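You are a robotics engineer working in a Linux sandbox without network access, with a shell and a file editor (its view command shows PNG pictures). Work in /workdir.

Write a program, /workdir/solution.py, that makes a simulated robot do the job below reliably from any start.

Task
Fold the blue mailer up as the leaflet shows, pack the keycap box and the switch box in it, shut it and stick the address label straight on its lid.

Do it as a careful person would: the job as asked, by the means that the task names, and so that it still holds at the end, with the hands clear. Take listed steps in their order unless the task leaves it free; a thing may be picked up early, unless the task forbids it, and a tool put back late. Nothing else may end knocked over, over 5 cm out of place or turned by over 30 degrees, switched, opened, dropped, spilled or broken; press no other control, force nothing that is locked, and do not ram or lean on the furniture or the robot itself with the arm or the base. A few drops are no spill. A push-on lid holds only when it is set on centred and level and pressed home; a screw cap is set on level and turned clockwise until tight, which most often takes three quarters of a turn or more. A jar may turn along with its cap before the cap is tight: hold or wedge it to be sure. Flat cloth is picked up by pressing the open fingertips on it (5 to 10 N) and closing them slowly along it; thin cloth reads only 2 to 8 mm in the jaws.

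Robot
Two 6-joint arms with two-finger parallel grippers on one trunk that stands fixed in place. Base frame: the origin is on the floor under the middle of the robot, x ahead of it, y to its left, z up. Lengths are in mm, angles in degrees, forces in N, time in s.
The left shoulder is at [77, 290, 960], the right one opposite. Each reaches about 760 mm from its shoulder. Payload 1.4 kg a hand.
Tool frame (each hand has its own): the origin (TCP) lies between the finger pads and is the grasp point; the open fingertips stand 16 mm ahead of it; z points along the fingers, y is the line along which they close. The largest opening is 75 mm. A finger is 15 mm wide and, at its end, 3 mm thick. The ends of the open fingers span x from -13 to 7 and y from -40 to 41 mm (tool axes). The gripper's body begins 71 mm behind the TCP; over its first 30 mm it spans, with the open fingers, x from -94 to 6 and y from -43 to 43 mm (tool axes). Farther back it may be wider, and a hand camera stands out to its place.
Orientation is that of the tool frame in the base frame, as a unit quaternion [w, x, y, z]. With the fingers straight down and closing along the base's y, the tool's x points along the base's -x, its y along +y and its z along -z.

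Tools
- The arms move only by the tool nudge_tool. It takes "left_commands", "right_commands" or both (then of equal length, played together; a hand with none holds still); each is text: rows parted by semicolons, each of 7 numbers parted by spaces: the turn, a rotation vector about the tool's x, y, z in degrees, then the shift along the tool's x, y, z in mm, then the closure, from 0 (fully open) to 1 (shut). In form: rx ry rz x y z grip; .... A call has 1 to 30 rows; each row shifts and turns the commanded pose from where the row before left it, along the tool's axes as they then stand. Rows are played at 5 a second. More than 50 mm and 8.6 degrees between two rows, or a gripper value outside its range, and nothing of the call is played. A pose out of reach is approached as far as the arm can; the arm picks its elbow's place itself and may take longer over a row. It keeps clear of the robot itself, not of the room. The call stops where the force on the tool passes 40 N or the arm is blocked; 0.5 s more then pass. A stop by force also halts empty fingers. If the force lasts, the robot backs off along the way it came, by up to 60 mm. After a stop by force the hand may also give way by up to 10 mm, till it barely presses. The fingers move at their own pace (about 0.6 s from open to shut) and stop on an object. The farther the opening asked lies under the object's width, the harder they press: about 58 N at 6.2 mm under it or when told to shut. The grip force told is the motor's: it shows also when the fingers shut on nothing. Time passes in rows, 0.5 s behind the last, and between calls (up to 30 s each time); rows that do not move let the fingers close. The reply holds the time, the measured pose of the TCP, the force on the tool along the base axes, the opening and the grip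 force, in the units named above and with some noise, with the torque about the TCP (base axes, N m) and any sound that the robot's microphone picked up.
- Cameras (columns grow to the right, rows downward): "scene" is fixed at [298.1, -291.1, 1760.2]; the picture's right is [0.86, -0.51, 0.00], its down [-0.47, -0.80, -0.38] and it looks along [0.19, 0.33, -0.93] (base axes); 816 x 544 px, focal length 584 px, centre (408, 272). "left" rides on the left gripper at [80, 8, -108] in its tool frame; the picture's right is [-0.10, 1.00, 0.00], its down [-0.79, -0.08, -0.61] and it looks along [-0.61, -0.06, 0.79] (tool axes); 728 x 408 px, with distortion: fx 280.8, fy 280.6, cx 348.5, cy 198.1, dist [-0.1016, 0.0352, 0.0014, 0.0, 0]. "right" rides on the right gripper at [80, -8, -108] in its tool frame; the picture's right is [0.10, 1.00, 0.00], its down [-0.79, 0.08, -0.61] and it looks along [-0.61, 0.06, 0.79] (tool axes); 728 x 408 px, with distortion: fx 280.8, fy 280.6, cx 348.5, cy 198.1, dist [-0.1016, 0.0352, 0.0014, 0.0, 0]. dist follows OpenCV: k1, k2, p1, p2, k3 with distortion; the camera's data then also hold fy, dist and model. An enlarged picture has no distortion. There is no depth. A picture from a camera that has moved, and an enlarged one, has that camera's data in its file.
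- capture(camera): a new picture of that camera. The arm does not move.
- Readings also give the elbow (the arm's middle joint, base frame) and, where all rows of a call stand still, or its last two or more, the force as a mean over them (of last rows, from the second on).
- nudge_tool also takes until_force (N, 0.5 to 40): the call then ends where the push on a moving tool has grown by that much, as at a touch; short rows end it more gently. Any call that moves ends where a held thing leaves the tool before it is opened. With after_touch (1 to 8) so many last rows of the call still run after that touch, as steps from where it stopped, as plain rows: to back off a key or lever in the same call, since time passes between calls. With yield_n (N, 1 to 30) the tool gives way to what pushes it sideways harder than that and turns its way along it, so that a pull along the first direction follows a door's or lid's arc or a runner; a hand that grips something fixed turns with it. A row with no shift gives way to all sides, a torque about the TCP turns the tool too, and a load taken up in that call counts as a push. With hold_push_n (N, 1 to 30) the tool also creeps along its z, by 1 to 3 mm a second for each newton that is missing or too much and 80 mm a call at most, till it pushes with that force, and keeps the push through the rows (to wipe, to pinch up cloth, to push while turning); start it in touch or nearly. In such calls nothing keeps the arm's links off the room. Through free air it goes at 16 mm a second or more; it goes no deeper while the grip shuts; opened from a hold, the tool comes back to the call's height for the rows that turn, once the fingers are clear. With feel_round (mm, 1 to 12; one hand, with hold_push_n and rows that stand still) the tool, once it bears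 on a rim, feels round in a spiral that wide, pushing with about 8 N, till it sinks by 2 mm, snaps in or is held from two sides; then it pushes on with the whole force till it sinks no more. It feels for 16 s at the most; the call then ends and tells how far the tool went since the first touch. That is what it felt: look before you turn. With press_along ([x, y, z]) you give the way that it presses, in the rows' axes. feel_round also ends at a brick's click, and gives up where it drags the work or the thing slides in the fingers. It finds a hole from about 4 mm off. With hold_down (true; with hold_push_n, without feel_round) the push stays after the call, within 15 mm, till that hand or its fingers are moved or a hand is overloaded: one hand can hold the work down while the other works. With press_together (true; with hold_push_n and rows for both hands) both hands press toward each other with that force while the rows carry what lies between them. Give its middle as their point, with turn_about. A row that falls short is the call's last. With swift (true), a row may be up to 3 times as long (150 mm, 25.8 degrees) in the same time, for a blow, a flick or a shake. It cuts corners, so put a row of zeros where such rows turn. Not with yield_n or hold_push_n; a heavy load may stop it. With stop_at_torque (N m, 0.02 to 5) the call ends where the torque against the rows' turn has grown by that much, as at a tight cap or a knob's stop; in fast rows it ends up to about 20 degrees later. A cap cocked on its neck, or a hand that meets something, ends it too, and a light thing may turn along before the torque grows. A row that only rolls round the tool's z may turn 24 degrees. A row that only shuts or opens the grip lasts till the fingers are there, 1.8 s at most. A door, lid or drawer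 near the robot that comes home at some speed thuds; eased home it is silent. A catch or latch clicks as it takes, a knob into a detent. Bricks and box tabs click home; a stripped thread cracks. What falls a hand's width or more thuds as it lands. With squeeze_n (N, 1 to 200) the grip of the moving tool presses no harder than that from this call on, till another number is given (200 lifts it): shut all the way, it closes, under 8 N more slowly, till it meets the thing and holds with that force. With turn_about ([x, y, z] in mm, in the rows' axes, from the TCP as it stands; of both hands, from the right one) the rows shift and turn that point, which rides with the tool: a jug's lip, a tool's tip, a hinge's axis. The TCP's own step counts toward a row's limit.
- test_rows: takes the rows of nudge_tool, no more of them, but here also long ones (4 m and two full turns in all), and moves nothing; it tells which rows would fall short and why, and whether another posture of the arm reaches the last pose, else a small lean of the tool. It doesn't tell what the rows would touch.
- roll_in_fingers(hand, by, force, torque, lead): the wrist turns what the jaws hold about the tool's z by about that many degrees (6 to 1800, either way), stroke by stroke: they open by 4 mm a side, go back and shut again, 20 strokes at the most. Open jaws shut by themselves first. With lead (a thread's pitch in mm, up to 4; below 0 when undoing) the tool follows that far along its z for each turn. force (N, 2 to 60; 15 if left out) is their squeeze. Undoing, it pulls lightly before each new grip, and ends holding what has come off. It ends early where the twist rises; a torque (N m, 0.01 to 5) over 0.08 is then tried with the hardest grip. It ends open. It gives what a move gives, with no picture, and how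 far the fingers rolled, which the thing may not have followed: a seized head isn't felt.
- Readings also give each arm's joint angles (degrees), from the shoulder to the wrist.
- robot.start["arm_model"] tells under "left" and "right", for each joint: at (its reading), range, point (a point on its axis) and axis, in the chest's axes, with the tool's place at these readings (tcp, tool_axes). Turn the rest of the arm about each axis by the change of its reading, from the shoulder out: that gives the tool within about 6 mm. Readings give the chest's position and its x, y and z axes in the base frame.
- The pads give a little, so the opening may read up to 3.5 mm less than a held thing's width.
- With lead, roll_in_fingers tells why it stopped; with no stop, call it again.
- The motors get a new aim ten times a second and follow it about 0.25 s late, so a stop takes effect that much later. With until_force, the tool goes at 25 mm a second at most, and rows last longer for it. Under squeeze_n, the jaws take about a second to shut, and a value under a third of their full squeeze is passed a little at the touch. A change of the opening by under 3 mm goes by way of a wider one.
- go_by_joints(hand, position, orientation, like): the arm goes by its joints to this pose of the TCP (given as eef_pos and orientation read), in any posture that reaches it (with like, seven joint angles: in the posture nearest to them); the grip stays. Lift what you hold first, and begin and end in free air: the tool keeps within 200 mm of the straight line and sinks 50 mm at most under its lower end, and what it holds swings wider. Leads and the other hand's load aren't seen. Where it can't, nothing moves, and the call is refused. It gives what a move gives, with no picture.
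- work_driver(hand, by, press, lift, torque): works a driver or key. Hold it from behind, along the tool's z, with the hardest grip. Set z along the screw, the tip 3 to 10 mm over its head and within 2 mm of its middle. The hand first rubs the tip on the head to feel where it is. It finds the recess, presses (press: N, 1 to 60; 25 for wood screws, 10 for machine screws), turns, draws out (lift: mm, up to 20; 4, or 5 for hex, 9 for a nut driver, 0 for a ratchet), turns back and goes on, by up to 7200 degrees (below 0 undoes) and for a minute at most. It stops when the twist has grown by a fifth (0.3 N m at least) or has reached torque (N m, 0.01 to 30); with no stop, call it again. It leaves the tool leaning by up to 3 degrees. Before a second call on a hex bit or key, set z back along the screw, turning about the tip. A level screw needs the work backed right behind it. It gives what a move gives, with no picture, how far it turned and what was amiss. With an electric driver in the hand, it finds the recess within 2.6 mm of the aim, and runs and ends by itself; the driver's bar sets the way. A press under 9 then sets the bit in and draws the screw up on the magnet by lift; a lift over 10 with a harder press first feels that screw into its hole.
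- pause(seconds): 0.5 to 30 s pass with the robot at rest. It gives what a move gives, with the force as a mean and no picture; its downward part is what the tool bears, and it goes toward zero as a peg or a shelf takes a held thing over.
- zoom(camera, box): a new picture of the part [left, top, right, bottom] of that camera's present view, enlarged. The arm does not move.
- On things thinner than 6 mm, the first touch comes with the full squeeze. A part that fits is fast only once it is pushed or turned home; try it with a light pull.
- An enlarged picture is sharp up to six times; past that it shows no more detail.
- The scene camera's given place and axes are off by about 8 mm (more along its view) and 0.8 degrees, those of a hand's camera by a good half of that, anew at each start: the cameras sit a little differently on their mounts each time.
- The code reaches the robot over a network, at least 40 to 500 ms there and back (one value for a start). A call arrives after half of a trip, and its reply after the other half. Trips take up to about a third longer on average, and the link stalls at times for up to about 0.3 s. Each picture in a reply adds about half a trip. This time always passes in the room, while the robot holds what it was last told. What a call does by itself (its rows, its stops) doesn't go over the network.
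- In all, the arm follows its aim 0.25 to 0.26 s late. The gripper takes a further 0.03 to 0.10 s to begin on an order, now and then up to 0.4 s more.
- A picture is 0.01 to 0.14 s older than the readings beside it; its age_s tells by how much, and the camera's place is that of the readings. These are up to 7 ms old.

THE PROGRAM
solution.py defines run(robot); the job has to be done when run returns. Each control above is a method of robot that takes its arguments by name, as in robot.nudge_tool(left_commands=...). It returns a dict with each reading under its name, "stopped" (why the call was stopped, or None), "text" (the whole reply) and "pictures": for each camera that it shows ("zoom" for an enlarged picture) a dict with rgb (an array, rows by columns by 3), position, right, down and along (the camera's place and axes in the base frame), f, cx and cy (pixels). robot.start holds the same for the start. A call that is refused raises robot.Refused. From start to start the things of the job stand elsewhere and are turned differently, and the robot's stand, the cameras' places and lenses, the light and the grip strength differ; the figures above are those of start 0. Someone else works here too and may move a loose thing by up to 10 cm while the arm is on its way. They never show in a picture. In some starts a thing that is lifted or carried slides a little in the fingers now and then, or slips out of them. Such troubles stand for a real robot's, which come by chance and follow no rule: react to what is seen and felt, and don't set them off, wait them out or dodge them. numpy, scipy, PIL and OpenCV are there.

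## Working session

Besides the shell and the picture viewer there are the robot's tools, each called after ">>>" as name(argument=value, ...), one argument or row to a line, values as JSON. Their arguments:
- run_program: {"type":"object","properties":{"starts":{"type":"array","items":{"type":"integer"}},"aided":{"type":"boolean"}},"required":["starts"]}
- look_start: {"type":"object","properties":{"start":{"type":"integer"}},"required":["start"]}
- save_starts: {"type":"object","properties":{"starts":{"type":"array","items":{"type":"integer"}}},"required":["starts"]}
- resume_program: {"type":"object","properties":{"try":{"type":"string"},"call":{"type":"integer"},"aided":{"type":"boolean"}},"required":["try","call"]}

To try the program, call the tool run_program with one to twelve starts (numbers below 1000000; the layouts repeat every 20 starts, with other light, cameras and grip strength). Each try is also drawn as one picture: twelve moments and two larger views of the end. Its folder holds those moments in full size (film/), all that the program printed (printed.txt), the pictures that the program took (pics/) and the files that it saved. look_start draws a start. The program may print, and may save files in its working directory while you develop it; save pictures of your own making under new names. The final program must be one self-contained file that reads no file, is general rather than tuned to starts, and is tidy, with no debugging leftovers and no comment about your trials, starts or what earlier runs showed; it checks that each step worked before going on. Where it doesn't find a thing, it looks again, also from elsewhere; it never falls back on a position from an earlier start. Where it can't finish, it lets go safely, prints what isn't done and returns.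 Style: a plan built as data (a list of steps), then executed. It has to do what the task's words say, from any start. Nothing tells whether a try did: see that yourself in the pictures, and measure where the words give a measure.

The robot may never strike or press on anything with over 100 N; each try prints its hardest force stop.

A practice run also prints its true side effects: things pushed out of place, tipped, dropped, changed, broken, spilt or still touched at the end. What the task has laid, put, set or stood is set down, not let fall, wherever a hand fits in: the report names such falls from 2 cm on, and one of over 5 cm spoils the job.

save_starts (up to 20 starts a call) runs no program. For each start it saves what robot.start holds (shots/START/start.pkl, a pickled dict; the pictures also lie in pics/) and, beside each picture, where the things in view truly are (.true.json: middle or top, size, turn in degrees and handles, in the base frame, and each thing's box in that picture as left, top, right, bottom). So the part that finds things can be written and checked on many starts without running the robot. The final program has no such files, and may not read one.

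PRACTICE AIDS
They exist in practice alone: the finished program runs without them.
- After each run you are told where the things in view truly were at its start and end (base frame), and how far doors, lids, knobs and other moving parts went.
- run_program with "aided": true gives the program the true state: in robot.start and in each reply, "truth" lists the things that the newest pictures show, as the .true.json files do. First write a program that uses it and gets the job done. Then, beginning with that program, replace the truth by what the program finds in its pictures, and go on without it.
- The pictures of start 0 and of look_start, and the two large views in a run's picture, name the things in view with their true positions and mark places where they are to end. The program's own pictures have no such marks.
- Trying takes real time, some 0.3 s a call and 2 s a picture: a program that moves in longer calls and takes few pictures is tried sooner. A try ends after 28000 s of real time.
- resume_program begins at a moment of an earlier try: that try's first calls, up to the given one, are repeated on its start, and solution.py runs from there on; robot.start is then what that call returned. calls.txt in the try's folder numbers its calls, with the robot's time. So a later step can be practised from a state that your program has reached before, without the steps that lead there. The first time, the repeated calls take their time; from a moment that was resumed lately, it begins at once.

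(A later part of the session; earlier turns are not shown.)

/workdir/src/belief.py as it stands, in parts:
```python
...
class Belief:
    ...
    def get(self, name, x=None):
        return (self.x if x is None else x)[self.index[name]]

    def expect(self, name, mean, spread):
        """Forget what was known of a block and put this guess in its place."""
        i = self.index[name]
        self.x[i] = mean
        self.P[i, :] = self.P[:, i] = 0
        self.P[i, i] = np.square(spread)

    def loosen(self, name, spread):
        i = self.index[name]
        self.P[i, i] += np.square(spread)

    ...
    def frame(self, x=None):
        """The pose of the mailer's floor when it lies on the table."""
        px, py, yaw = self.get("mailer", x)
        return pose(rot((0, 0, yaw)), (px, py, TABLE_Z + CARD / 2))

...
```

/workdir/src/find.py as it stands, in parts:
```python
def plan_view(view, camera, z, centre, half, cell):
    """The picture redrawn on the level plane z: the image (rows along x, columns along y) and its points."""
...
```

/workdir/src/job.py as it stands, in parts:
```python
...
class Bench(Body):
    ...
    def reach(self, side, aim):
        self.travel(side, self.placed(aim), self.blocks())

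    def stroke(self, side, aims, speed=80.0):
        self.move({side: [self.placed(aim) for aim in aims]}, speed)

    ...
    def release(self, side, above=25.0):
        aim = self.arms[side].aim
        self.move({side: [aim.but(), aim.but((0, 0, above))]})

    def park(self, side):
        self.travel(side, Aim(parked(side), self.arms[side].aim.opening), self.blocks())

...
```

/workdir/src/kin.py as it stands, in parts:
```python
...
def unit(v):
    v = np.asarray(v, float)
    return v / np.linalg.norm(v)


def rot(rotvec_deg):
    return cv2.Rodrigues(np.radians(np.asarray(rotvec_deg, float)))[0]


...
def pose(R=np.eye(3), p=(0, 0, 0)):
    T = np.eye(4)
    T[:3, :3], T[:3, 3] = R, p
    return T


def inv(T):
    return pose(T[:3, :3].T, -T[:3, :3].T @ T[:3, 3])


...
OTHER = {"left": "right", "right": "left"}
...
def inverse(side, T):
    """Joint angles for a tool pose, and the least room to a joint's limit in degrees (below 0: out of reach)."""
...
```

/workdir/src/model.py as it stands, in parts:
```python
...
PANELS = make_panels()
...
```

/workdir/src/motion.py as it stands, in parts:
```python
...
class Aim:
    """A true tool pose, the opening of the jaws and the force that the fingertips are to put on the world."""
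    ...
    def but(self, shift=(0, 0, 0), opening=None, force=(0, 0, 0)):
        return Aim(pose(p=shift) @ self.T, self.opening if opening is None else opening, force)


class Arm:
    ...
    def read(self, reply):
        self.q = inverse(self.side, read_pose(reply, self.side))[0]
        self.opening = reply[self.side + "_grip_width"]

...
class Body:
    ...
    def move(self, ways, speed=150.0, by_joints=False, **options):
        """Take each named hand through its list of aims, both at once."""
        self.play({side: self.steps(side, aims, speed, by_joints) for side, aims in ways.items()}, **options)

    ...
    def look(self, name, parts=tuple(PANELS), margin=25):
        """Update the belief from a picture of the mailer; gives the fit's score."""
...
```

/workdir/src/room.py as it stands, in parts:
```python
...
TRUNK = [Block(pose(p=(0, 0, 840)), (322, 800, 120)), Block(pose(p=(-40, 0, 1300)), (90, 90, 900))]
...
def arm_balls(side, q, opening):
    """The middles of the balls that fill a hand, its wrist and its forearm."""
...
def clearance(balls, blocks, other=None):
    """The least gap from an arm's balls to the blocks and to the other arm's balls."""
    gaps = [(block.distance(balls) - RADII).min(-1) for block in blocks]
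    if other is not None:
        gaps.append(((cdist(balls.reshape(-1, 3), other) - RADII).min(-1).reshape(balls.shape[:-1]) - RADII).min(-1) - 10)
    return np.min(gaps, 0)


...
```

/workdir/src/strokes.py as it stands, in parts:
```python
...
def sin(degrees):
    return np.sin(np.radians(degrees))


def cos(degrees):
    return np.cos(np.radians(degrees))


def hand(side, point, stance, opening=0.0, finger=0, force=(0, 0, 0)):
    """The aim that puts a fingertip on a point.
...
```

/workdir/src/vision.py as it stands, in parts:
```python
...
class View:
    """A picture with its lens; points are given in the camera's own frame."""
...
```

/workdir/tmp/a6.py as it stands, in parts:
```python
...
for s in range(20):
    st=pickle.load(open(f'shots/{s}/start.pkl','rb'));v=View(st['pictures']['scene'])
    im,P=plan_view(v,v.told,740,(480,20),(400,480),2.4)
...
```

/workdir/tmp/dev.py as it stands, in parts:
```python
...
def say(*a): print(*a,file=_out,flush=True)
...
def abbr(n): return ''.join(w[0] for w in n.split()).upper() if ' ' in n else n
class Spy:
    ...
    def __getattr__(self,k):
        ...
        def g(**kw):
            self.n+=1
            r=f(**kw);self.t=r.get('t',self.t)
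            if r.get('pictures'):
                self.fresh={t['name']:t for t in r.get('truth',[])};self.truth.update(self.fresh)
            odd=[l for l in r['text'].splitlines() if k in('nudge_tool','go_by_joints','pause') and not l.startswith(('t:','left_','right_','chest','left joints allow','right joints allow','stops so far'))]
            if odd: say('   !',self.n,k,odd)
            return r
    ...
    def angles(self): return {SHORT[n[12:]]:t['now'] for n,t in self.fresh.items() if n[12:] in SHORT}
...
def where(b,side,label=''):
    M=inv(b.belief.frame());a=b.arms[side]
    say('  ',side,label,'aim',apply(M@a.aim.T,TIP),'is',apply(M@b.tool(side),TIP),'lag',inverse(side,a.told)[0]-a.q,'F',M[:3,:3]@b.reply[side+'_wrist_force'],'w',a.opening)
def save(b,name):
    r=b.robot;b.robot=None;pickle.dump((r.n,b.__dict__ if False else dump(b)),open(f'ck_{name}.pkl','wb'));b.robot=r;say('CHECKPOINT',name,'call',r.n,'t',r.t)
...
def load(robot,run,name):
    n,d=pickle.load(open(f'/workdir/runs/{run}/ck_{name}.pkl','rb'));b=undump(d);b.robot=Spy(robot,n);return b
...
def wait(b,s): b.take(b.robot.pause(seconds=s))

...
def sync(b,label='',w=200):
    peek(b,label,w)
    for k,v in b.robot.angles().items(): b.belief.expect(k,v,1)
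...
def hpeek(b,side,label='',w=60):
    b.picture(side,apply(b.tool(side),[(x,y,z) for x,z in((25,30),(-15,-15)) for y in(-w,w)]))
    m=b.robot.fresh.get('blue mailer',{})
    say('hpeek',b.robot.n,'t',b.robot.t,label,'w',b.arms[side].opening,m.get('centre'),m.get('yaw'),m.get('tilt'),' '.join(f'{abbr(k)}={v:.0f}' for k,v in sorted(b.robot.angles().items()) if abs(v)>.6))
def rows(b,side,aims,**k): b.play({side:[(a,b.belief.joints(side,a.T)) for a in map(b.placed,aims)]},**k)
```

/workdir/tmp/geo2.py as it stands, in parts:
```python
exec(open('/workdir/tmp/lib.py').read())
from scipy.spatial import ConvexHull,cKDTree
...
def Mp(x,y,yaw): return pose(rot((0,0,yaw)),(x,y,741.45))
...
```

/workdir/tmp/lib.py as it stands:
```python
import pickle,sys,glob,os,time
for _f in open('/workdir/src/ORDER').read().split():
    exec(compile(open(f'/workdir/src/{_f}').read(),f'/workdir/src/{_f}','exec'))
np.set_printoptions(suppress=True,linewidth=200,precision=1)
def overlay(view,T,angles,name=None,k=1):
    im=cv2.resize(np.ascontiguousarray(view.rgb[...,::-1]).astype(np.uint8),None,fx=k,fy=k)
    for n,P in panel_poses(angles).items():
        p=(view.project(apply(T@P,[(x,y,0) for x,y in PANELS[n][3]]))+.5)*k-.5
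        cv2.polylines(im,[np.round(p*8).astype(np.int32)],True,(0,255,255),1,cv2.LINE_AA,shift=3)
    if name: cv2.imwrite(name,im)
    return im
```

>>> resume_program(
  try="037_start10",
  call=128,
  aided=true,
)

```text
start 10: the program ran to its end; ended at 251 s after 28 calls; force stops 0; side effects: none; picture: runs/038_start10/film.png
truly, at the start (base frame, mm): blue mailer middle [302.0, 50.0, 741.0], turned -88.0 degrees; keycap box middle [575.0, 260.0, 748.0], turned -105.0 degrees; blue mailer inside top [306.0, 50.0, 743.0], turned -88.0 degrees; switch box middle [386.0, -183.0, 748.0], turned -41.0 degrees; address label middle [466.0, -133.0, 815.0], turned -86.0 degrees; blue mailer left back ear middle [377.0, 151.0, 741.0], turned to 0.0 degrees (shut 90.0, open 0.0); blue mailer left wall top middle [298.0, 191.0, 741.0], turned to -0.0 degrees (shut 90.0, open 0.0); blue mailer left outer wall middle [299.0, 159.0, 741.0], turned to -0.0 degrees (shut 90.0, open 0.0); blue mailer left inner wall middle [297.0, 222.0, 741.0], turned to -0.0 degrees (shut 90.0, open 0.0); blue mailer right inner wall middle [307.0, -121.0, 741.0], turned to -0.0 degrees (shut 90.0, open 0.0); blue mailer right wall top middle [306.0, -90.0, 741.0], turned to -0.0 degrees (shut 90.0, open 0.0); label feeder middle [509.0, -130.0, 777.0], turned -86.0 degrees; blue mailer left lid wing middle [456.0, 145.0, 741.0], turned to 0.0 degrees (shut 90.0, open 0.0); blue mailer right outer wall middle [305.0, -59.0, 741.0], turned to -0.0 degrees (shut 90.0, open 0.0); blue mailer right back ear middle [383.0, -46.0, 741.0], turned to 0.0 degrees (shut 90.0, open 0.0); blue mailer left front ear middle [222.0, 147.0, 741.0], turned to -0.0 degrees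 (shut 90.0, open 0.0)
truly, at the end (base frame, mm): blue mailer middle [348.0, 57.0, 741.0], turned -92.0 degrees; keycap box middle [575.0, 260.0, 748.0], turned -105.0 degrees; blue mailer inside top [352.0, 56.0, 743.0], turned -92.0 degrees; switch box middle [387.0, -184.0, 748.0], turned -42.0 degrees; address label middle [466.0, -133.0, 815.0], turned -86.0 degrees; blue mailer front wall middle [270.0, 59.0, 747.0], turned to 12.1 degrees (shut 90.0, open 0.0); blue mailer left front ear middle [275.0, 158.0, 747.0], turned to 0.2 degrees (shut 90.0, open 0.0); blue mailer left outer wall middle [352.0, 166.0, 742.0], turned to 0.3 degrees (shut 90.0, open 0.0); blue mailer right front ear middle [268.0, -40.0, 747.0], turned to 0.5 degrees (shut 90.0, open 0.0); blue mailer left wall top middle [353.0, 197.0, 742.0], turned to -0.0 degrees (shut 90.0, open 0.0); blue mailer back wall middle [421.0, 54.0, 760.0], turned to 39.5 degrees (shut 90.0, open 0.0); blue mailer right outer wall middle [345.0, -52.0, 742.0], turned to 0.3 degrees (shut 90.0, open 0.0); blue mailer left back ear middle [423.0, 153.0, 759.0], turned to 0.3 degrees (shut 90.0, open 0.0); blue mailer left inner wall middle [354.0, 228.0, 742.0], turned to -0.0 degrees (shut 90.0, open 0.0); blue mailer right wall top middle [344.0, -84.0, 742.0], turned to -0.0 degrees (shut 90.0, open 0.0); blue mailer right back ear middle [416.0, -45.0, 759.0], turned to 0.1 degrees (shut 90.0, open 0.0)
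truly, parts that move: blue mailer left back ear turns from 90 (shut) to 0 (open) degrees: 0 at the start, 0 to 0.3 on the way, 0.3 at the end; blue mailer left wall top turns from 90 (shut) to 0 (open) degrees: -0 at the start, -0 to -0 on the way, -0 at the end; blue mailer left outer wall turns from 90 (shut) to 0 (open) degrees: -0 at the start, -0 to 0.7 on the way, 0.3 at the end; blue mailer left inner wall turns from 90 (shut) to 0 (open) degrees: -0 at the start, -0 to -0 on the way, -0 at the end; blue mailer right inner wall turns from 90 (shut) to 0 (open) degrees: -0 at the start, -0 to 0.1 on the way, 0 at the end; blue mailer right wall top turns from 90 (shut) to 0 (open) degrees: -0 at the start, -0 to -0 on the way, -0 at the end; blue mailer left lid wing turns from 90 (shut) to 0 (open) degrees: 0 at the start, 0 to 0.3 on the way, 0.3 at the end; blue mailer right outer wall turns from 90 (shut) to 0 (open) degrees: -0 at the start, -0 to 0.4 on the way, 0.3 at the end
```

```bash
cd /workdir && ./last 12 4 380
```

```text
runs/038_start10
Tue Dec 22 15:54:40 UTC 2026
   left  aim [-25.  -63.2  19.9] is [-27.6 -67.7  19.2] lag [ -0.5   3.1  -0.4 -10.2   1.   -2.7] F [-3.5 -7.6 13.2] w 63.5
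hpeek 130 t 207.0 0 w 63.5 [347.0, 57.0, 741.0] -92.0 0 back=40 front=3
hpeek 132 t 209.4 0 w 63.9 [347.0, 57.0, 741.0] -92.0 0 back=40 front=3
hpeek 134 t 213.6 0 w 63.9 [348.0, 57.0, 741.0] -92.0 0 back=40 front=3
hpeek 136 t 217.9 free w 74.9 [348.0, 57.0, 741.0] -92.0 0 back=40 front=3
hpeek 138 t 220.5 down w 74.6 [348.0, 57.0, 741.0] -92.0 0 back=40 front=3
   left  aim [-25.  -61.4  18.6] is [-27.7 -68.1  17.8] lag [ -0.6   3.3  -0.9 -10.1   1.3  -2.7] F [-1.7 -7.7 11.6] w 58.8
hpeek 140 t 223.5 1 w 58.8 [349.0, 57.0, 741.0] -92.0 0 back=40 front=6
hpeek 142 t 225.9 1 w 58.8 [349.0, 57.0, 741.0] -92.0 0 back=40 front=6
hpeek 144 t 230.4 1 w 58.7 [350.0, 57.0, 741.0] -92.0 0 back=40 front=6
hpeek 146 t 234.6 free w 75.0 [350.0, 57.0, 741.0] -92.0 0 back=40 front=6
hpeek 148 t 237.2 down w 74.9 [350.0, 57.0, 741.0] -92.0 0 back=40 front=6
   left  aim [-25.  -62.4  19.3] is [-28.5 -67.8  18.2] lag [ -0.4   3.1  -0.7 -10.2   1.1  -2.4] F [-4.  -8.2 13.1] w 60.9
hpeek 150 t 239.7 2 w 60.9 [348.0, 57.0, 741.0] -92.0 0 back=40 front=12
hpeek 152 t 242.1 2 w 60.9 [348.0, 57.0, 741.0] -92.0 0 back=40 front=12
hpeek 154 t 246.5 2 w 60.9 [348.0, 57.0, 741.0] -92.0 0 back=40 front=12
hpeek 156 t 250.7 free w 74.8 [348.0, 57.0, 741.0] -92.0 0 back=40 front=12
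CHECKPOINT n call 156 t 250.7
```

```bash
cd /workdir && cat > tmp/e19.py <<'E'

def run(robot):
    b=load(robot,'037_start10','d');B=b.belief
    yf=-37
    def N(t,w,g=None,f=13,z=0):
        a=hand(L,(25,yf,1.5+z),(90,t,0),w,1,(0,0,-f))
        if g is not None: a.opening=g
        return a
    for k,Q in enumerate([8,12,6]):
        if k: b.stroke(L,[N(-3,75,75,0,8),N(-3,75,75,0,1),N(-3,75,75,12,0)]);hpeek(b,L,'down')
        rows(b,L,[N(-3,66,57)]*4,squeeze_n=Q);hpeek(b,L,'nip')
        rows(b,L,[N(t,65,57) for t in(5,13,21,29,35)]);where(b,L);hpeek(b,L,k);wait(b,3);hpeek(b,L,k)
        b.stroke(L,[N(35,75,75,3),N(35,75,75,0,10),N(-3,75,75,0,40)]);hpeek(b,L,'free')
        if b.robot.angles().get('front',0)>12: save(b,'n');break
E
./mk tmp/e19.py
```

```text
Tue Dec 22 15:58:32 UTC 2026
```

>>> resume_program(
  try="037_start10",
  call=128,
  aided=true,
)

```text
start 10: the program ran to its end; ended at 235 s after 18 calls; force stops 0; side effects: none; picture: runs/039_start10/film.png
truly, at the start (base frame, mm): blue mailer middle [302.0, 50.0, 741.0], turned -88.0 degrees; keycap box middle [575.0, 260.0, 748.0], turned -105.0 degrees; blue mailer inside top [306.0, 50.0, 743.0], turned -88.0 degrees; switch box middle [386.0, -183.0, 748.0], turned -41.0 degrees; address label middle [466.0, -133.0, 815.0], turned -86.0 degrees; blue mailer left back ear middle [377.0, 151.0, 741.0], turned to 0.0 degrees (shut 90.0, open 0.0); blue mailer left wall top middle [298.0, 191.0, 741.0], turned to -0.0 degrees (shut 90.0, open 0.0); blue mailer left outer wall middle [299.0, 159.0, 741.0], turned to -0.0 degrees (shut 90.0, open 0.0); blue mailer left inner wall middle [297.0, 222.0, 741.0], turned to -0.0 degrees (shut 90.0, open 0.0);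 blue mailer right inner wall middle [307.0, -121.0, 741.0], turned to -0.0 degrees (shut 90.0, open 0.0); blue mailer right wall top middle [306.0, -90.0, 741.0], turned to -0.0 degrees (shut 90.0, open 0.0); label feeder middle [509.0, -130.0, 777.0], turned -86.0 degrees; blue mailer left lid wing middle [456.0, 145.0, 741.0], turned to 0.0 degrees (shut 90.0, open 0.0); blue mailer right outer wall middle [305.0, -59.0, 741.0], turned to -0.0 degrees (shut 90.0, open 0.0); blue mailer right back ear middle [383.0, -46.0, 741.0], turned to 0.0 degrees (shut 90.0, open 0.0); blue mailer left front ear middle [222.0, 147.0, 741.0], turned to -0.0 degrees (shut 90.0, open 0.0)
truly, at the end (base frame, mm): blue mailer middle [351.0, 56.0, 741.0], turned -92.0 degrees; keycap box middle [575.0, 260.0, 748.0], turned -105.0 degrees; blue mailer inside top [355.0, 56.0, 743.0], turned -92.0 degrees; switch box middle [387.0, -184.0, 748.0], turned -42.0 degrees; address label middle [466.0, -133.0, 815.0], turned -86.0 degrees; blue mailer front wall middle [275.0, 59.0, 754.0], turned to 26.2 degrees (shut 90.0, open 0.0); blue mailer left front ear middle [280.0, 157.0, 753.0], turned to 0.1 degrees (shut 90.0, open 0.0); blue mailer left outer wall middle [355.0, 165.0, 742.0], turned to 0.5 degrees (shut 90.0, open 0.0); blue mailer right front ear middle [273.0, -40.0, 754.0], turned to 0.4 degrees (shut 90.0, open 0.0); blue mailer left wall top middle [356.0, 197.0, 742.0], turned to -0.1 degrees (shut 90.0, open 0.0); blue mailer back wall middle [423.0, 53.0, 760.0], turned to 40.1 degrees (shut 90.0, open 0.0); blue mailer right outer wall middle [347.0, -53.0, 742.0], turned to 0.1 degrees (shut 90.0, open 0.0); blue mailer left back ear middle [426.0, 152.0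, 759.0], turned to 0.3 degrees (shut 90.0, open 0.0); blue mailer left inner wall middle [358.0, 227.0, 742.0], turned to -0.0 degrees (shut 90.0, open 0.0); blue mailer right wall top middle [346.0, -85.0, 742.0], turned to 0.0 degrees (shut 90.0, open 0.0); blue mailer right back ear middle [418.0, -46.0, 759.0], turned to 0.1 degrees (shut 90.0, open 0.0)
truly, parts that move: blue mailer left back ear turns from 90 (shut) to 0 (open) degrees: 0 at the start, 0 to 0.3 on the way, 0.3 at the end; blue mailer left wall top turns from 90 (shut) to 0 (open) degrees: -0 at the start, -0.1 to -0 on the way, -0.1 at the end; blue mailer left outer wall turns from 90 (shut) to 0 (open) degrees: -0 at the start, -0 to 0.7 on the way, 0.5 at the end; blue mailer left inner wall turns from 90 (shut) to 0 (open) degrees: -0 at the start, -0 to -0 on the way, -0 at the end; blue mailer right inner wall turns from 90 (shut) to 0 (open) degrees: -0 at the start, -0 to 0.1 on the way, 0 at the end; blue mailer right wall top turns from 90 (shut) to 0 (open) degrees: -0 at the start, -0 to -0 on the way, 0 at the end; blue mailer left lid wing turns from 90 (shut) to 0 (open) degrees: 0 at the start, 0 to 0.3 on the way, 0.3 at the end; blue mailer right outer wall turns from 90 (shut) to 0 (open) degrees: -0 at the start, -0 to 0.3 on the way, 0.1 at the end
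```

```bash
cd /workdir && ./last 12 4 380
```

```text
runs/039_start10
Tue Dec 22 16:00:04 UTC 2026
hpeek 130 t 206.4 nip w 65.4 [349.0, 57.0, 741.0] -92.0 0 back=41 front=1
   left  aim [-25.  -63.6  20.1] is [-27.7 -64.9  16.8] lag [ -0.3   3.2  -0.5 -10.3   1.1  -2. ] F [-3.4 -6.2 12.6] w 57.1
hpeek 132 t 209.4 0 w 57.1 [351.0, 56.0, 741.0] -92.0 0 back=40 front=12
hpeek 134 t 213.6 0 w 55.9 [351.0, 56.0, 741.0] -92.0 0 back=40 front=12
hpeek 136 t 218.3 free w 74.9 [351.0, 56.0, 741.0] -92.0 0 back=40 front=12
hpeek 138 t 220.8 down w 74.6 [351.0, 56.0, 741.0] -92.0 0 back=40 front=12
hpeek 140 t 222.9 nip w 63.1 [349.0, 56.0, 741.0] -92.0 0 back=40 front=12
   left  aim [-25.  -63.6  20.1] is [-27.5 -66.   16.6] lag [-0.5  3.7 -1.3 -9.6  1.  -2.6] F [-1.3 -5.8 12.2] w 57.2
hpeek 142 t 225.3 1 w 57.2 [351.0, 56.0, 741.0] -92.0 0 back=40 front=52
hpeek 144 t 229.7 1 w 57.1 [351.0, 56.0, 741.0] -92.0 0 back=40 front=52
hpeek 146 t 234.0 free w 74.9 [351.0, 56.0, 741.0] -92.0 0 back=40 front=26
CHECKPOINT n call 146 t 234.0
```

```bash
cd /workdir && cat > tmp/e19.py <<'E'

def run(robot):
    b=load(robot,'039_start10','n');B=b.belief
    def N(t,w,g=None,f=13,z=0):
        a=hand(L,(25,yf,1.5+z),(90,t,0),w,1,(0,0,-f))
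        if g is not None: a.opening=g
        return a
    a0=26
    for k in range(3):
        c=56.6*cos(a0);yf=-50.5+min(68-c,25);w=yf+50.5+c
        b.stroke(L,[N(-1,75,75,0,40),N(-1,75,75,0,8),N(-1,75,75,0,1),N(-1,75,75,13,0)])
        rows(b,L,[N(-1,w-2,c+2)]*4,squeeze_n=8);hpeek(b,L,'nip')
        if b.robot.angles()['front']>a0+8: break
        w=b.arms[L].opening
        rows(b,L,[N(t,w-t/7,c-10) for t in(7,15,23,31,38)]);hpeek(b,L,k);wait(b,2)
        b.stroke(L,[N(38,75,75,3),N(38,75,75,0,10),N(-1,75,75,0,40)]);hpeek(b,L,'free')
        a0=b.robot.angles()['front']
    save(b,'sl')
    w=b.arms[L].opening;y1=yf
    for s in(.33,.66,1):
        yf=y1+(-49-y1)*s;rows(b,L,[N(0,w*(1-s),None,10*(1-s),3*s)]*3,squeeze_n=30);hpeek(b,L,s);where(b,L)
    T=lambda t:hand(L,(25,-50.5+5*sin(t),5*cos(t)),(90,t,0),0,0,(0,0,-3))
    b.stroke(L,[T(20),T(40)]);hpeek(b,L,40);where(b,L)
    wait(b,7);b.stroke(L,[T(20),T(-10)]);hpeek(b,L)
    b.stroke(L,[T(-10).but(opening=30),T(-10).but((0,-12,70),30)]);sync(b);save(b,'f')
E
./mk tmp/e19.py
```

```text
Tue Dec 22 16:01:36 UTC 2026
```

>>> resume_program(
  try="039_start10",
  call=146,
  aided=true,
)

```text
start 10: the program crashed; ended at 280 s after 25 calls; force stops 1, the hardest at 40 N; side effects: post box is still touched; picture: runs/040_start10/film.png
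truly, at the start (base frame, mm): blue mailer middle [302.0, 50.0, 741.0], turned -88.0 degrees; keycap box middle [575.0, 260.0, 748.0], turned -105.0 degrees; blue mailer inside top [306.0, 50.0, 743.0], turned -88.0 degrees; switch box middle [386.0, -183.0, 748.0], turned -41.0 degrees; address label middle [466.0, -133.0, 815.0], turned -86.0 degrees; blue mailer left back ear middle [377.0, 151.0, 741.0], turned to 0.0 degrees (shut 90.0, open 0.0); blue mailer left wall top middle [298.0, 191.0, 741.0], turned to -0.0 degrees (shut 90.0, open 0.0); blue mailer left outer wall middle [299.0, 159.0, 741.0], turned to -0.0 degrees (shut 90.0, open 0.0); blue mailer left inner wall middle [297.0, 222.0, 741.0], turned to -0.0 degrees (shut 90.0, open 0.0); blue mailer right inner wall middle [307.0, -121.0, 741.0], turned to -0.0 degrees (shut 90.0, open 0.0); blue mailer right wall top middle [306.0, -90.0, 741.0], turned to -0.0 degrees (shut 90.0, open 0.0); label feeder middle [509.0, -130.0, 777.0], turned -86.0 degrees; blue mailer left lid wing middle [456.0, 145.0, 741.0], turned to 0.0 degrees (shut 90.0, open 0.0); blue mailer right outer wall middle [305.0, -59.0, 741.0], turned to -0.0 degrees (shut 90.0, open 0.0); blue mailer right back ear middle [383.0, -46.0, 741.0], turned to 0.0 degrees (shut 90.0, open 0.0); blue mailer left front ear middle [222.0, 147.0, 741.0], turned to -0.0 degrees (shut 90.0, open 0.0)
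truly, at the end (base frame, mm): blue mailer middle [358.0, 52.0, 741.0], turned -92.0 degrees; keycap box middle [575.0, 260.0, 748.0], turned -105.0 degrees; blue mailer inside top [362.0, 52.0, 743.0], turned -92.0 degrees; switch box middle [390.0, -186.0, 748.0], turned -46.0 degrees; address label middle [466.0, -133.0, 815.0], turned -86.0 degrees; blue mailer front wall middle [291.0, 55.0, 764.0], turned to 53.6 degrees (shut 90.0, open 0.0); blue mailer left front ear middle [296.0, 154.0, 763.0], turned to 0.1 degrees (shut 90.0, open 0.0); blue mailer left outer wall middle [362.0, 161.0, 742.0], turned to 0.6 degrees (shut 90.0, open 0.0); blue mailer right front ear middle [287.0, -44.0, 763.0], turned to 0.3 degrees (shut 90.0, open 0.0); blue mailer left wall top middle [364.0, 193.0, 742.0], turned to -0.1 degrees (shut 90.0, open 0.0); blue mailer back wall middle [431.0, 49.0, 760.0], turned to 39.1 degrees (shut 90.0, open 0.0); blue mailer right outer wall middle [353.0, -57.0, 742.0], turned to 0.7 degrees (shut 90.0, open 0.0); blue mailer left back ear middle [433.0, 148.0, 759.0], turned to 0.3 degrees (shut 90.0, open 0.0); blue mailer left inner wall middle [365.0, 224.0, 742.0], turned to -0.1 degrees (shut 90.0, open 0.0); blue mailer right wall top middle [352.0, -88.0, 742.0], turned to 0.0 degrees (shut 90.0, open 0.0); blue mailer right back ear middle [425.0, -49.0, 759.0], turned to 0.1 degrees (shut 90.0, open 0.0)
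truly, parts that move: blue mailer left back ear turns from 90 (shut) to 0 (open) degrees: 0 at the start, 0 to 0.3 on the way, 0.3 at the end; blue mailer left wall top turns from 90 (shut) to 0 (open) degrees: -0 at the start, -0.1 to -0 on the way, -0.1 at the end; blue mailer left outer wall turns from 90 (shut) to 0 (open) degrees: -0 at the start, -0 to 0.7 on the way, 0.6 at the end; blue mailer left inner wall turns from 90 (shut) to 0 (open) degrees: -0 at the start, -0.1 to -0 on the way, -0.1 at the end; blue mailer right inner wall turns from 90 (shut) to 0 (open) degrees: -0 at the start, -0 to 0.1 on the way, 0 at the end; blue mailer right wall top turns from 90 (shut) to 0 (open) degrees: -0 at the start, -0 to -0 on the way, 0 at the end; blue mailer left lid wing turns from 90 (shut) to 0 (open) degrees: 0 at the start, 0 to 0.3 on the way, 0.3 at the end; blue mailer right outer wall turns from 90 (shut) to 0 (open) degrees: -0 at the start, -0 to 0.7 on the way, 0.7 at the end
Traceback (most recent call last):
  File "solution.py", line 961, in run
    yf=y1+(-49-y1)*s;rows(b,L,[N(0,w*(1-s),None,10*(1-s),3*s)]*3,squeeze_n=30);hpeek(b,L,s);where(b,L)
                     ~~~~^^^^^^^^^^^^^^^^^^^^^^^^^^^^^^^^^^^^^^^^^^^^^^^^^^^^^
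  File "solution.py", line 940, in rows
    def rows(b,side,aims,**k): b.play({side:[(a,b.belief.joints(side,a.T)) for a in map(b.placed,aims)]},**k)
                               ~~~~~~^^^^^^^^^^^^^^^^^^^^^^^^^^^^^^^^^^^^^^^^^^^^^^^^^^^^^^^^^^^^^^^^^^^^^^^^
  File "solution.py", line 683, in play
    raise Trouble(f"the arm was stopped ({reply['stopped'] or 'out of reach'})")
<run_path>.Trouble: the arm was stopped (stopped in row 3 (left hand): the force on the tool passed its limit at 40 N (the readings are from after the stop); the commanded pose is now the measured one)
```

```bash
cd /workdir && ./last 12 4 380
```

```text
runs/040_start10
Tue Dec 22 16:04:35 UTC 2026
hpeek 149 t 238.6 nip w 63.0 [349.0, 56.0, 741.0] -92.0 0 back=40 front=26
hpeek 151 t 241.0 0 w 50.1 [359.0, 53.0, 741.0] -93.0 0 back=39 front=59
hpeek 154 t 248.5 free w 74.8 [359.0, 53.0, 741.0] -93.0 0 back=39 front=31
hpeek 157 t 253.5 nip w 54.3 [357.0, 53.0, 741.0] -93.0 0 back=39 front=33 LO=1
hpeek 159 t 256.0 1 w 43.0 [361.0, 53.0, 741.0] -93.0 0 back=39 front=76
hpeek 162 t 263.6 free w 75.2 [361.0, 53.0, 741.0] -92.0 0 back=39 front=41
hpeek 165 t 268.0 nip w 55.6 [358.0, 52.0, 741.0] -92.0 0 back=39 front=43
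hpeek 167 t 270.9 2 w 33.3 [358.0, 52.0, 741.0] -92.0 0 back=39 front=97
hpeek 170 t 278.4 free w 74.8 [358.0, 52.0, 741.0] -92.0 0 back=39 front=54
CHECKPOINT sl call 170 t 278.4
   ! 171 nudge_tool ['stopped in row 3 (left hand): the force on the tool passed its limit at 40 N (the readings are from after the stop); the commanded pose is now the measured one']
```

View /workdir/tmp/a.png

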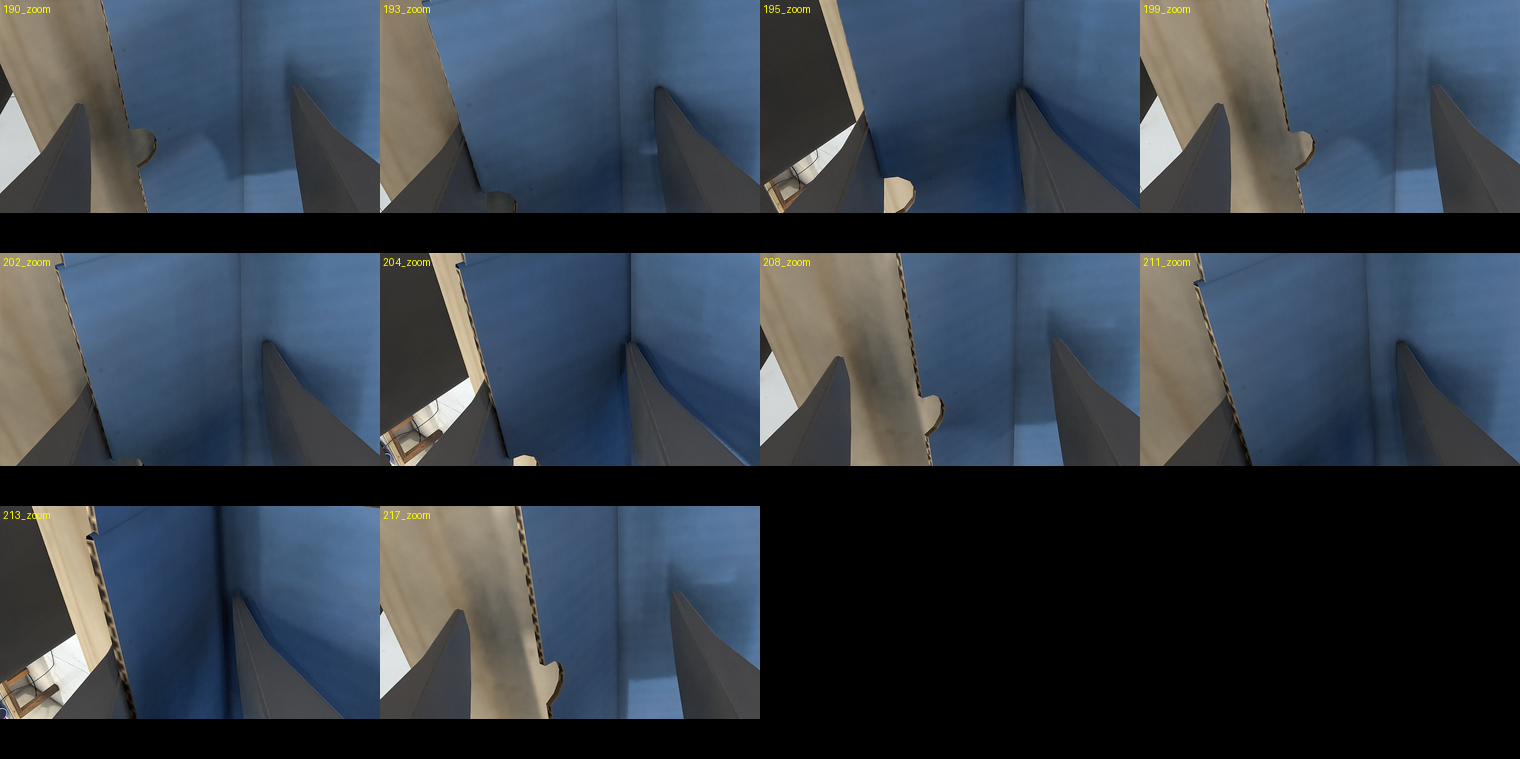

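```bash
cd /workdir && cat > tmp/g2.py <<'E'
exec(open('/workdir/tmp/lib.py').read())
import json
ims=[]
for s in range(20):
    st=pickle.load(open(f'shots/{s}/start.pkl','rb'));v=View(st['pictures']['scene'])
    im,p=plan_view(v,v.told,740,(450.,20.),(380,440),2.4)
    im=np.ascontiguousarray(im[::-1,::-1,::-1]).astype(np.uint8)
    px=lambda x,y:(int((460-y)/2.4),int((830-x)/2.4))
    for n,P in PANELS.items():
        cv2.polylines(im,[np.int32([px(315+y,40-x) for x,y in P[3]])],True,(0,255,255),1)
    cv2.putText(im,str(s),(5,25),0,.8,(0,0,255),2);ims.append(im)
cv2.imwrite('tmp/a.png',np.vstack([np.hstack(ims[i:i+5]) for i in range(0,20,5)]))
E
python3 tmp/g2.py
```

```text
(no output)
```

View /workdir/tmp/a.png

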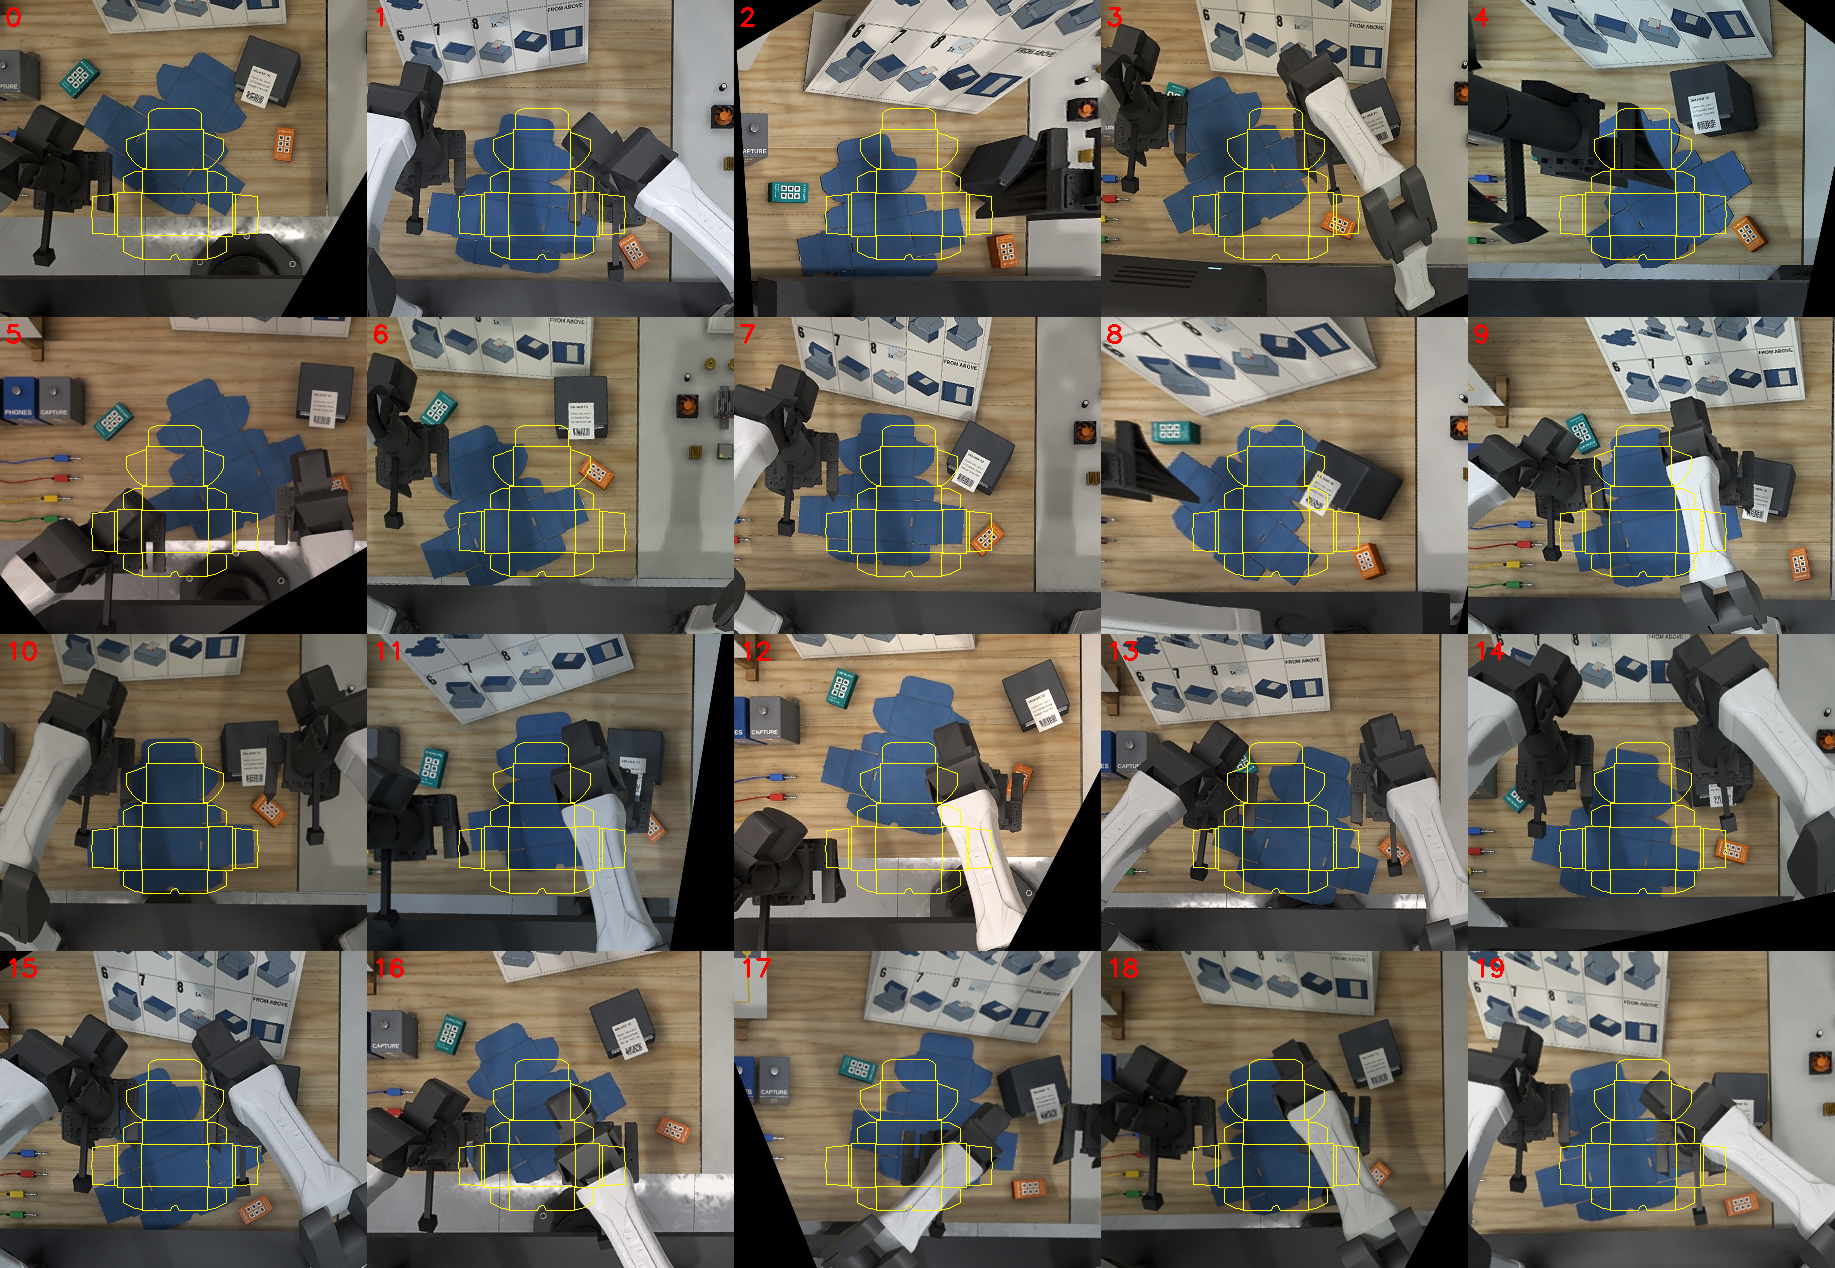

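```bash
cd /workdir && cat > tmp/g1.py <<'E'
exec(open('/workdir/tmp/geo2.py').read())
def mg(side,a,M,o=None):
    q,m=inverse(side,M@a.T);ob=None if o is None else arm_balls(OTHER[side],inverse(OTHER[side],M@o.T)[0],o.opening)
    return int(m),int(clearance(arm_balls(side,q,a.opening),TRUNK,ob))
H=hand(R,(50,-5,1.5),(90,0,30))
for M,n in((Mp(315,100,-90),'315,100'),(Mp(350,100,-90),'350,100'),(Mp(385,100,-90),'385,100'),(Mp(350,40,-90),'350,40'),(Mp(350,100,-75),'350,100,-75'),(Mp(350,100,-105),'350,100,-105')):
  for az,f,x in((270,1,0),(90,-1,35),(90,-1,-35)):
    o=[mg(L,hand(L,(x,190,1.5),(az,-3*f,0),75,f),M)]
    for th,t in((0,50),(0,15),(45,20),(90,25),(115,35),(140,50)):
        o.append(mg(L,hand(L,(x,50.5+157*cos(th),157*sin(th)+2),(az,f*t,0)),M,H if th<100 and t<50 else None))
    print(n,az,x,o)
E
python3 tmp/g1.py
```

```text
315,100 270 0 [(10, 219), (10, 119), (8, 62), (5, 25), (-3, -38), (-15, 60), (-37, -25)]
315,100 90 35 [(-14, 183), (50, 124), (53, 34), (50, 5), (50, -34), (38, 60), (24, -25)]
315,100 90 -35 [(-39, 169), (57, 131), (39, 23), (43, 4), (45, -66), (53, 60), (38, -25)]
350,100 270 0 [(-26, 193), (12, 153), (9, 61), (7, 22), (0, -39), (-8, 88), (-23, 3)]
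350,100 90 35 [(-40, 185), (48, 157), (41, 32), (46, 2), (51, -32), (42, 88), (24, 3)]
350,100 90 -35 [(-65, 172), (54, 163), (21, 12), (38, 1), (45, -67), (56, 88), (40, 3)]
385,100 270 0 [(-54, 194), (13, 186), (10, 61), (8, 19), (2, -38), (-3, 119), (-12, 25)]
385,100 90 35 [(-68, 186), (46, 188), (23, 31), (42, 0), (50, -30), (46, 119), (25, 25)]
385,100 90 -35 [(-93, 175), (52, 183), (-18, -9), (27, -1), (44, -68), (60, 119), (41, 25)]
350,40 270 0 [(-42, 184), (6, 157), (3, 64), (0, 17), (-8, -38), (-18, 88), (-31, 3)]
350,40 90 35 [(-61, 174), (53, 162), (25, 32), (40, 0), (46, -27), (54, 88), (38, 3)]
350,40 90 -35 [(-92, 160), (55, 161), (-22, 0), (20, -3), (38, -68), (51, 88), (39, 3)]
350,100,-75 270 0 [(2, 226), (2, 142), (-1, 68), (-4, 11), (-17, -42), (-31, 74), (-54, -11)]
350,100,-75 90 35 [(-20, 194), (56, 160), (49, 34), (45, -4), (45, -16), (51, 85), (38, 2)]
350,100,-75 90 -35 [(-51, 184), (52, 181), (26, 14), (35, -10), (38, -65), (46, 101), (38, 9)]
350,100,-105 270 0 [(-46, 183), (21, 161), (19, 63), (18, 37), (15, -37), (12, 93), (0, 5)]
350,100,-105 90 35 [(-54, 173), (39, 151), (36, 35), (43, 17), (48, -45), (35, 81), (9, -2)]
350,100,-105 90 -35 [(-70, 157), (45, 139), (22, 6), (42, 18), (51, -60), (45, 66), (23, -20)]
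```

```bash
cd /workdir && cat >> tmp/dev.py <<'E'
def cmp(b,label=''):
    m=b.robot.fresh.get('blue mailer',{});A=b.robot.angles();B=b.belief
    say('cmp',b.robot.n,'t',b.robot.t,label,B.get('mailer'),m.get('centre'),m.get('yaw'),m.get('tilt'),' '.join(f'{abbr(k)}={v:.0f}/{A.get(k,np.nan):.0f}' for k,v in B.angles().items() if abs(v)>1.5 or abs(A.get(k,0))>1.5))
E
cat > tmp/e20.py <<'E'

def nips(b,side,crease,x,az,tmax,hold=7):
    B=b.belief;hy=PANELS[crease][1][1];d,r={'front':(1,56.6),'tuck':(-1,50)}[crease];f=d*round(sin(az))
    def N(a,t,w,g,F=13,z=0):
        aim=hand(side,(x,hy+d*a,1.5+z),(az,f*d*d*t*(1),0),w,f,(0,0,-F));aim.opening=g;return aim
    for k in range(6):
        al=B.get(crease)[0];c=r*cos(al);a=min(75-c-5.5-3*(al>8),15);t0=-3 if al<4 else -1
        if k==0: b.reach(side,N(a,t0,75,75,0,30));b.look(side);cmp(b,'pre')
        b.stroke(side,[N(a,t0,75,75,0,20),N(a,t0,75,75,0,6),N(a,t0,75,75,0,1),N(a,t0,75,75)],100)
        rows(b,side,[N(a-3,t0,c+a-3,0)]*3,squeeze_n=8);w0=b.arms[side].opening
        if al<30 and w0<c-8: say('missed',w0);w=w0;guess=al
        else:
            rows(b,side,[N((a-3)*max(0,1-1.5*s)+1,tmax*s,(c+(a-3)*max(0,1-1.5*s))*(1-s*.5*(al>33)),0) for s in np.arange(1,7)/6]);w=b.arms[side].opening
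            rows(b,side,[N(1,tmax,w,0,8)]*3);w2=b.arms[side].opening;hpeek(b,side,(k,w0,w,w2));w=w2
            if w<8 and al>25:
                wait(b,hold);hpeek(b,side);b.stroke(side,[N(1,0,w,0,3)],150);b.stroke(side,[N(14,0,40,40,0,6),N(14,0,40,40,0,65)],150)
                B.expect(crease,.6*(90+tmax),8);B.loosen('mailer',(6,6,3));b.look(side);cmp(b,'done');return
            guess=.5*(tmax+np.degrees(np.arccos(min(1,w/r)))) if w>8 else al+5
            b.stroke(side,[N(8,tmax-10,75,75,0,8)],200)
        b.stroke(side,[N(a,0,75,75,0,30)],200)
        B.expect(crease,guess,8);B.loosen('mailer',(6,6,3));b.look(side);cmp(b,k)
def run(robot):
    b=load(robot,'033_start10','h');B=b.belief
    b.release(R);b.park(R)
    a=b.arms[L].aim;D=pose(rot((0,0,-90)),(312,100,741.45))@inv(B.frame());T=D@a.T;F=unit((T-a.T)[:3,3])*5-(0,0,12)
    b.move({L:[Aim(a.T,a.opening,F),Aim(T,a.opening,F),Aim(T,a.opening,(0,0,-10))]},80);b.release(L,40)
    B.expect('mailer',(312,100,-90),(10,10,4));b.look('scene');cmp(b,'dragged');save(b,'dr')
    nips(b,L,'front',25,90,48);save(b,'f')
    nips(b,L,'tuck',0,270,50,2);save(b,'t')
E
./mk tmp/e20.py
```

```text
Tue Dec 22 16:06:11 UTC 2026
```

>>> resume_program(
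  try="033_start10",
  call=77,
  aided=true,
)

```text
start 10: the program crashed; ended at 148 s after 8 calls; force stops 0; side effects: none; picture: runs/041_start10/film.png
truly, at the start (base frame, mm): blue mailer middle [302.0, 50.0, 741.0], turned -88.0 degrees; keycap box middle [575.0, 260.0, 748.0], turned -105.0 degrees; blue mailer inside top [306.0, 50.0, 743.0], turned -88.0 degrees; switch box middle [386.0, -183.0, 748.0], turned -41.0 degrees; address label middle [466.0, -133.0, 815.0], turned -86.0 degrees; blue mailer left back ear middle [377.0, 151.0, 741.0], turned to 0.0 degrees (shut 90.0, open 0.0); blue mailer left wall top middle [298.0, 191.0, 741.0], turned to -0.0 degrees (shut 90.0, open 0.0); blue mailer left outer wall middle [299.0, 159.0, 741.0], turned to -0.0 degrees (shut 90.0, open 0.0); blue mailer left inner wall middle [297.0, 222.0, 741.0], turned to -0.0 degrees (shut 90.0, open 0.0); blue mailer right inner wall middle [307.0, -121.0, 741.0], turned to -0.0 degrees (shut 90.0, open 0.0); blue mailer right wall top middle [306.0, -90.0, 741.0], turned to -0.0 degrees (shut 90.0, open 0.0); label feeder middle [509.0, -130.0, 777.0], turned -86.0 degrees; blue mailer left lid wing middle [456.0, 145.0, 741.0], turned to 0.0 degrees (shut 90.0, open 0.0); blue mailer right outer wall middle [305.0, -59.0, 741.0], turned to -0.0 degrees (shut 90.0, open 0.0); blue mailer right back ear middle [383.0, -46.0, 741.0], turned to 0.0 degrees (shut 90.0, open 0.0); blue mailer left front ear middle [222.0, 147.0, 741.0], turned to -0.0 degrees (shut 90.0, open 0.0)
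truly, at the end (base frame, mm): blue mailer middle [316.0, 91.0, 742.0], turned -89.0 degrees; keycap box middle [575.0, 260.0, 748.0], turned -105.0 degrees; blue mailer inside top [320.0, 91.0, 743.0], turned -89.0 degrees; switch box middle [386.0, -183.0, 748.0], turned -41.0 degrees; address label middle [466.0, -133.0, 815.0], turned -86.0 degrees; blue mailer front wall middle [237.0, 89.0, 742.0], turned to 0.2 degrees (shut 90.0, open 0.0); blue mailer left front ear middle [237.0, 188.0, 742.0], turned to 0.2 degrees (shut 90.0, open 0.0); blue mailer left outer wall middle [314.0, 200.0, 742.0], turned to 0.1 degrees (shut 90.0, open 0.0); blue mailer right front ear middle [240.0, -9.0, 742.0], turned to 0.4 degrees (shut 90.0, open 0.0); blue mailer left wall top middle [314.0, 231.0, 742.0], turned to 0.0 degrees (shut 90.0, open 0.0); blue mailer right outer wall middle [317.0, -18.0, 742.0], turned to 0.1 degrees (shut 90.0, open 0.0); blue mailer back wall middle [395.0, 92.0, 742.0], turned to 0.0 degrees (shut 90.0, open 0.0); blue mailer left inner wall middle [314.0, 262.0, 742.0], turned to 0.0 degrees (shut 90.0, open 0.0); blue mailer left back ear middle [392.0, 190.0, 742.0], turned to 0.3 degrees (shut 90.0, open 0.0); blue mailer right wall top middle [318.0, -50.0, 742.0], turned to -0.1 degrees (shut 90.0, open 0.0); blue mailer right back ear middle [395.0, -7.0, 742.0], turned to 0.4 degrees (shut 90.0, open 0.0)
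truly, parts that move: blue mailer left back ear turns from 90 (shut) to 0 (open) degrees: 0 at the start, 0 to 0.3 on the way, 0.3 at the end; blue mailer left wall top turns from 90 (shut) to 0 (open) degrees: -0 at the start, -0 to -0 on the way, 0 at the end; blue mailer left outer wall turns from 90 (shut) to 0 (open) degrees: -0 at the start, -0 to 0.1 on the way, 0.1 at the end; blue mailer left inner wall turns from 90 (shut) to 0 (open) degrees: -0 at the start, -0 to -0 on the way, 0 at the end; blue mailer right inner wall turns from 90 (shut) to 0 (open) degrees: -0 at the start, -0 to -0 on the way, -0 at the end; blue mailer right wall top turns from 90 (shut) to 0 (open) degrees: -0 at the start, -0.1 to -0 on the way, -0.1 at the end; blue mailer left lid wing turns from 90 (shut) to 0 (open) degrees: 0 at the start, 0 to 0.2 on the way, 0.2 at the end; blue mailer right outer wall turns from 90 (shut) to 0 (open) degrees: -0 at the start, -0 to 0.3 on the way, 0.1 at the end
Traceback (most recent call last):
  File "solution.py", line 971, in run
    nips(b,L,'front',25,90,48);save(b,'f')
    ~~~~^^^^^^^^^^^^^^^^^^^^^^
  File "solution.py", line 952, in nips
    b.stroke(side,[N(a,t0,75,75,0,20),N(a,t0,75,75,0,6),N(a,t0,75,75,0,1),N(a,t0,75,75)],100)
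    ~~~~~~~~^^^^^^^^^^^^^^^^^^^^^^^^^^^^^^^^^^^^^^^^^^^^^^^^^^^^^^^^^^^^^^^^^^^^^^^^^^^^^^^^^
  File "solution.py", line 826, in stroke
    self.move({side: [self.placed(aim) for aim in aims]}, speed)
    ~~~~~~~~~^^^^^^^^^^^^^^^^^^^^^^^^^^^^^^^^^^^^^^^^^^^^^^^^^^^
  File "solution.py", line 687, in move
    self.play({side: self.steps(side, aims, speed, by_joints) for side, aims in ways.items()}, **options)
    ~~~~~~~~~^^^^^^^^^^^^^^^^^^^^^^^^^^^^^^^^^^^^^^^^^^^^^^^^^^^^^^^^^^^^^^^^^^^^^^^^^^^^^^^^^^^^^^^^^^^^
  File "solution.py", line 683, in play
    raise Trouble(f"the arm was stopped ({reply['stopped'] or 'out of reach'})")
<run_path>.Trouble: the arm was stopped (out of reach)
```

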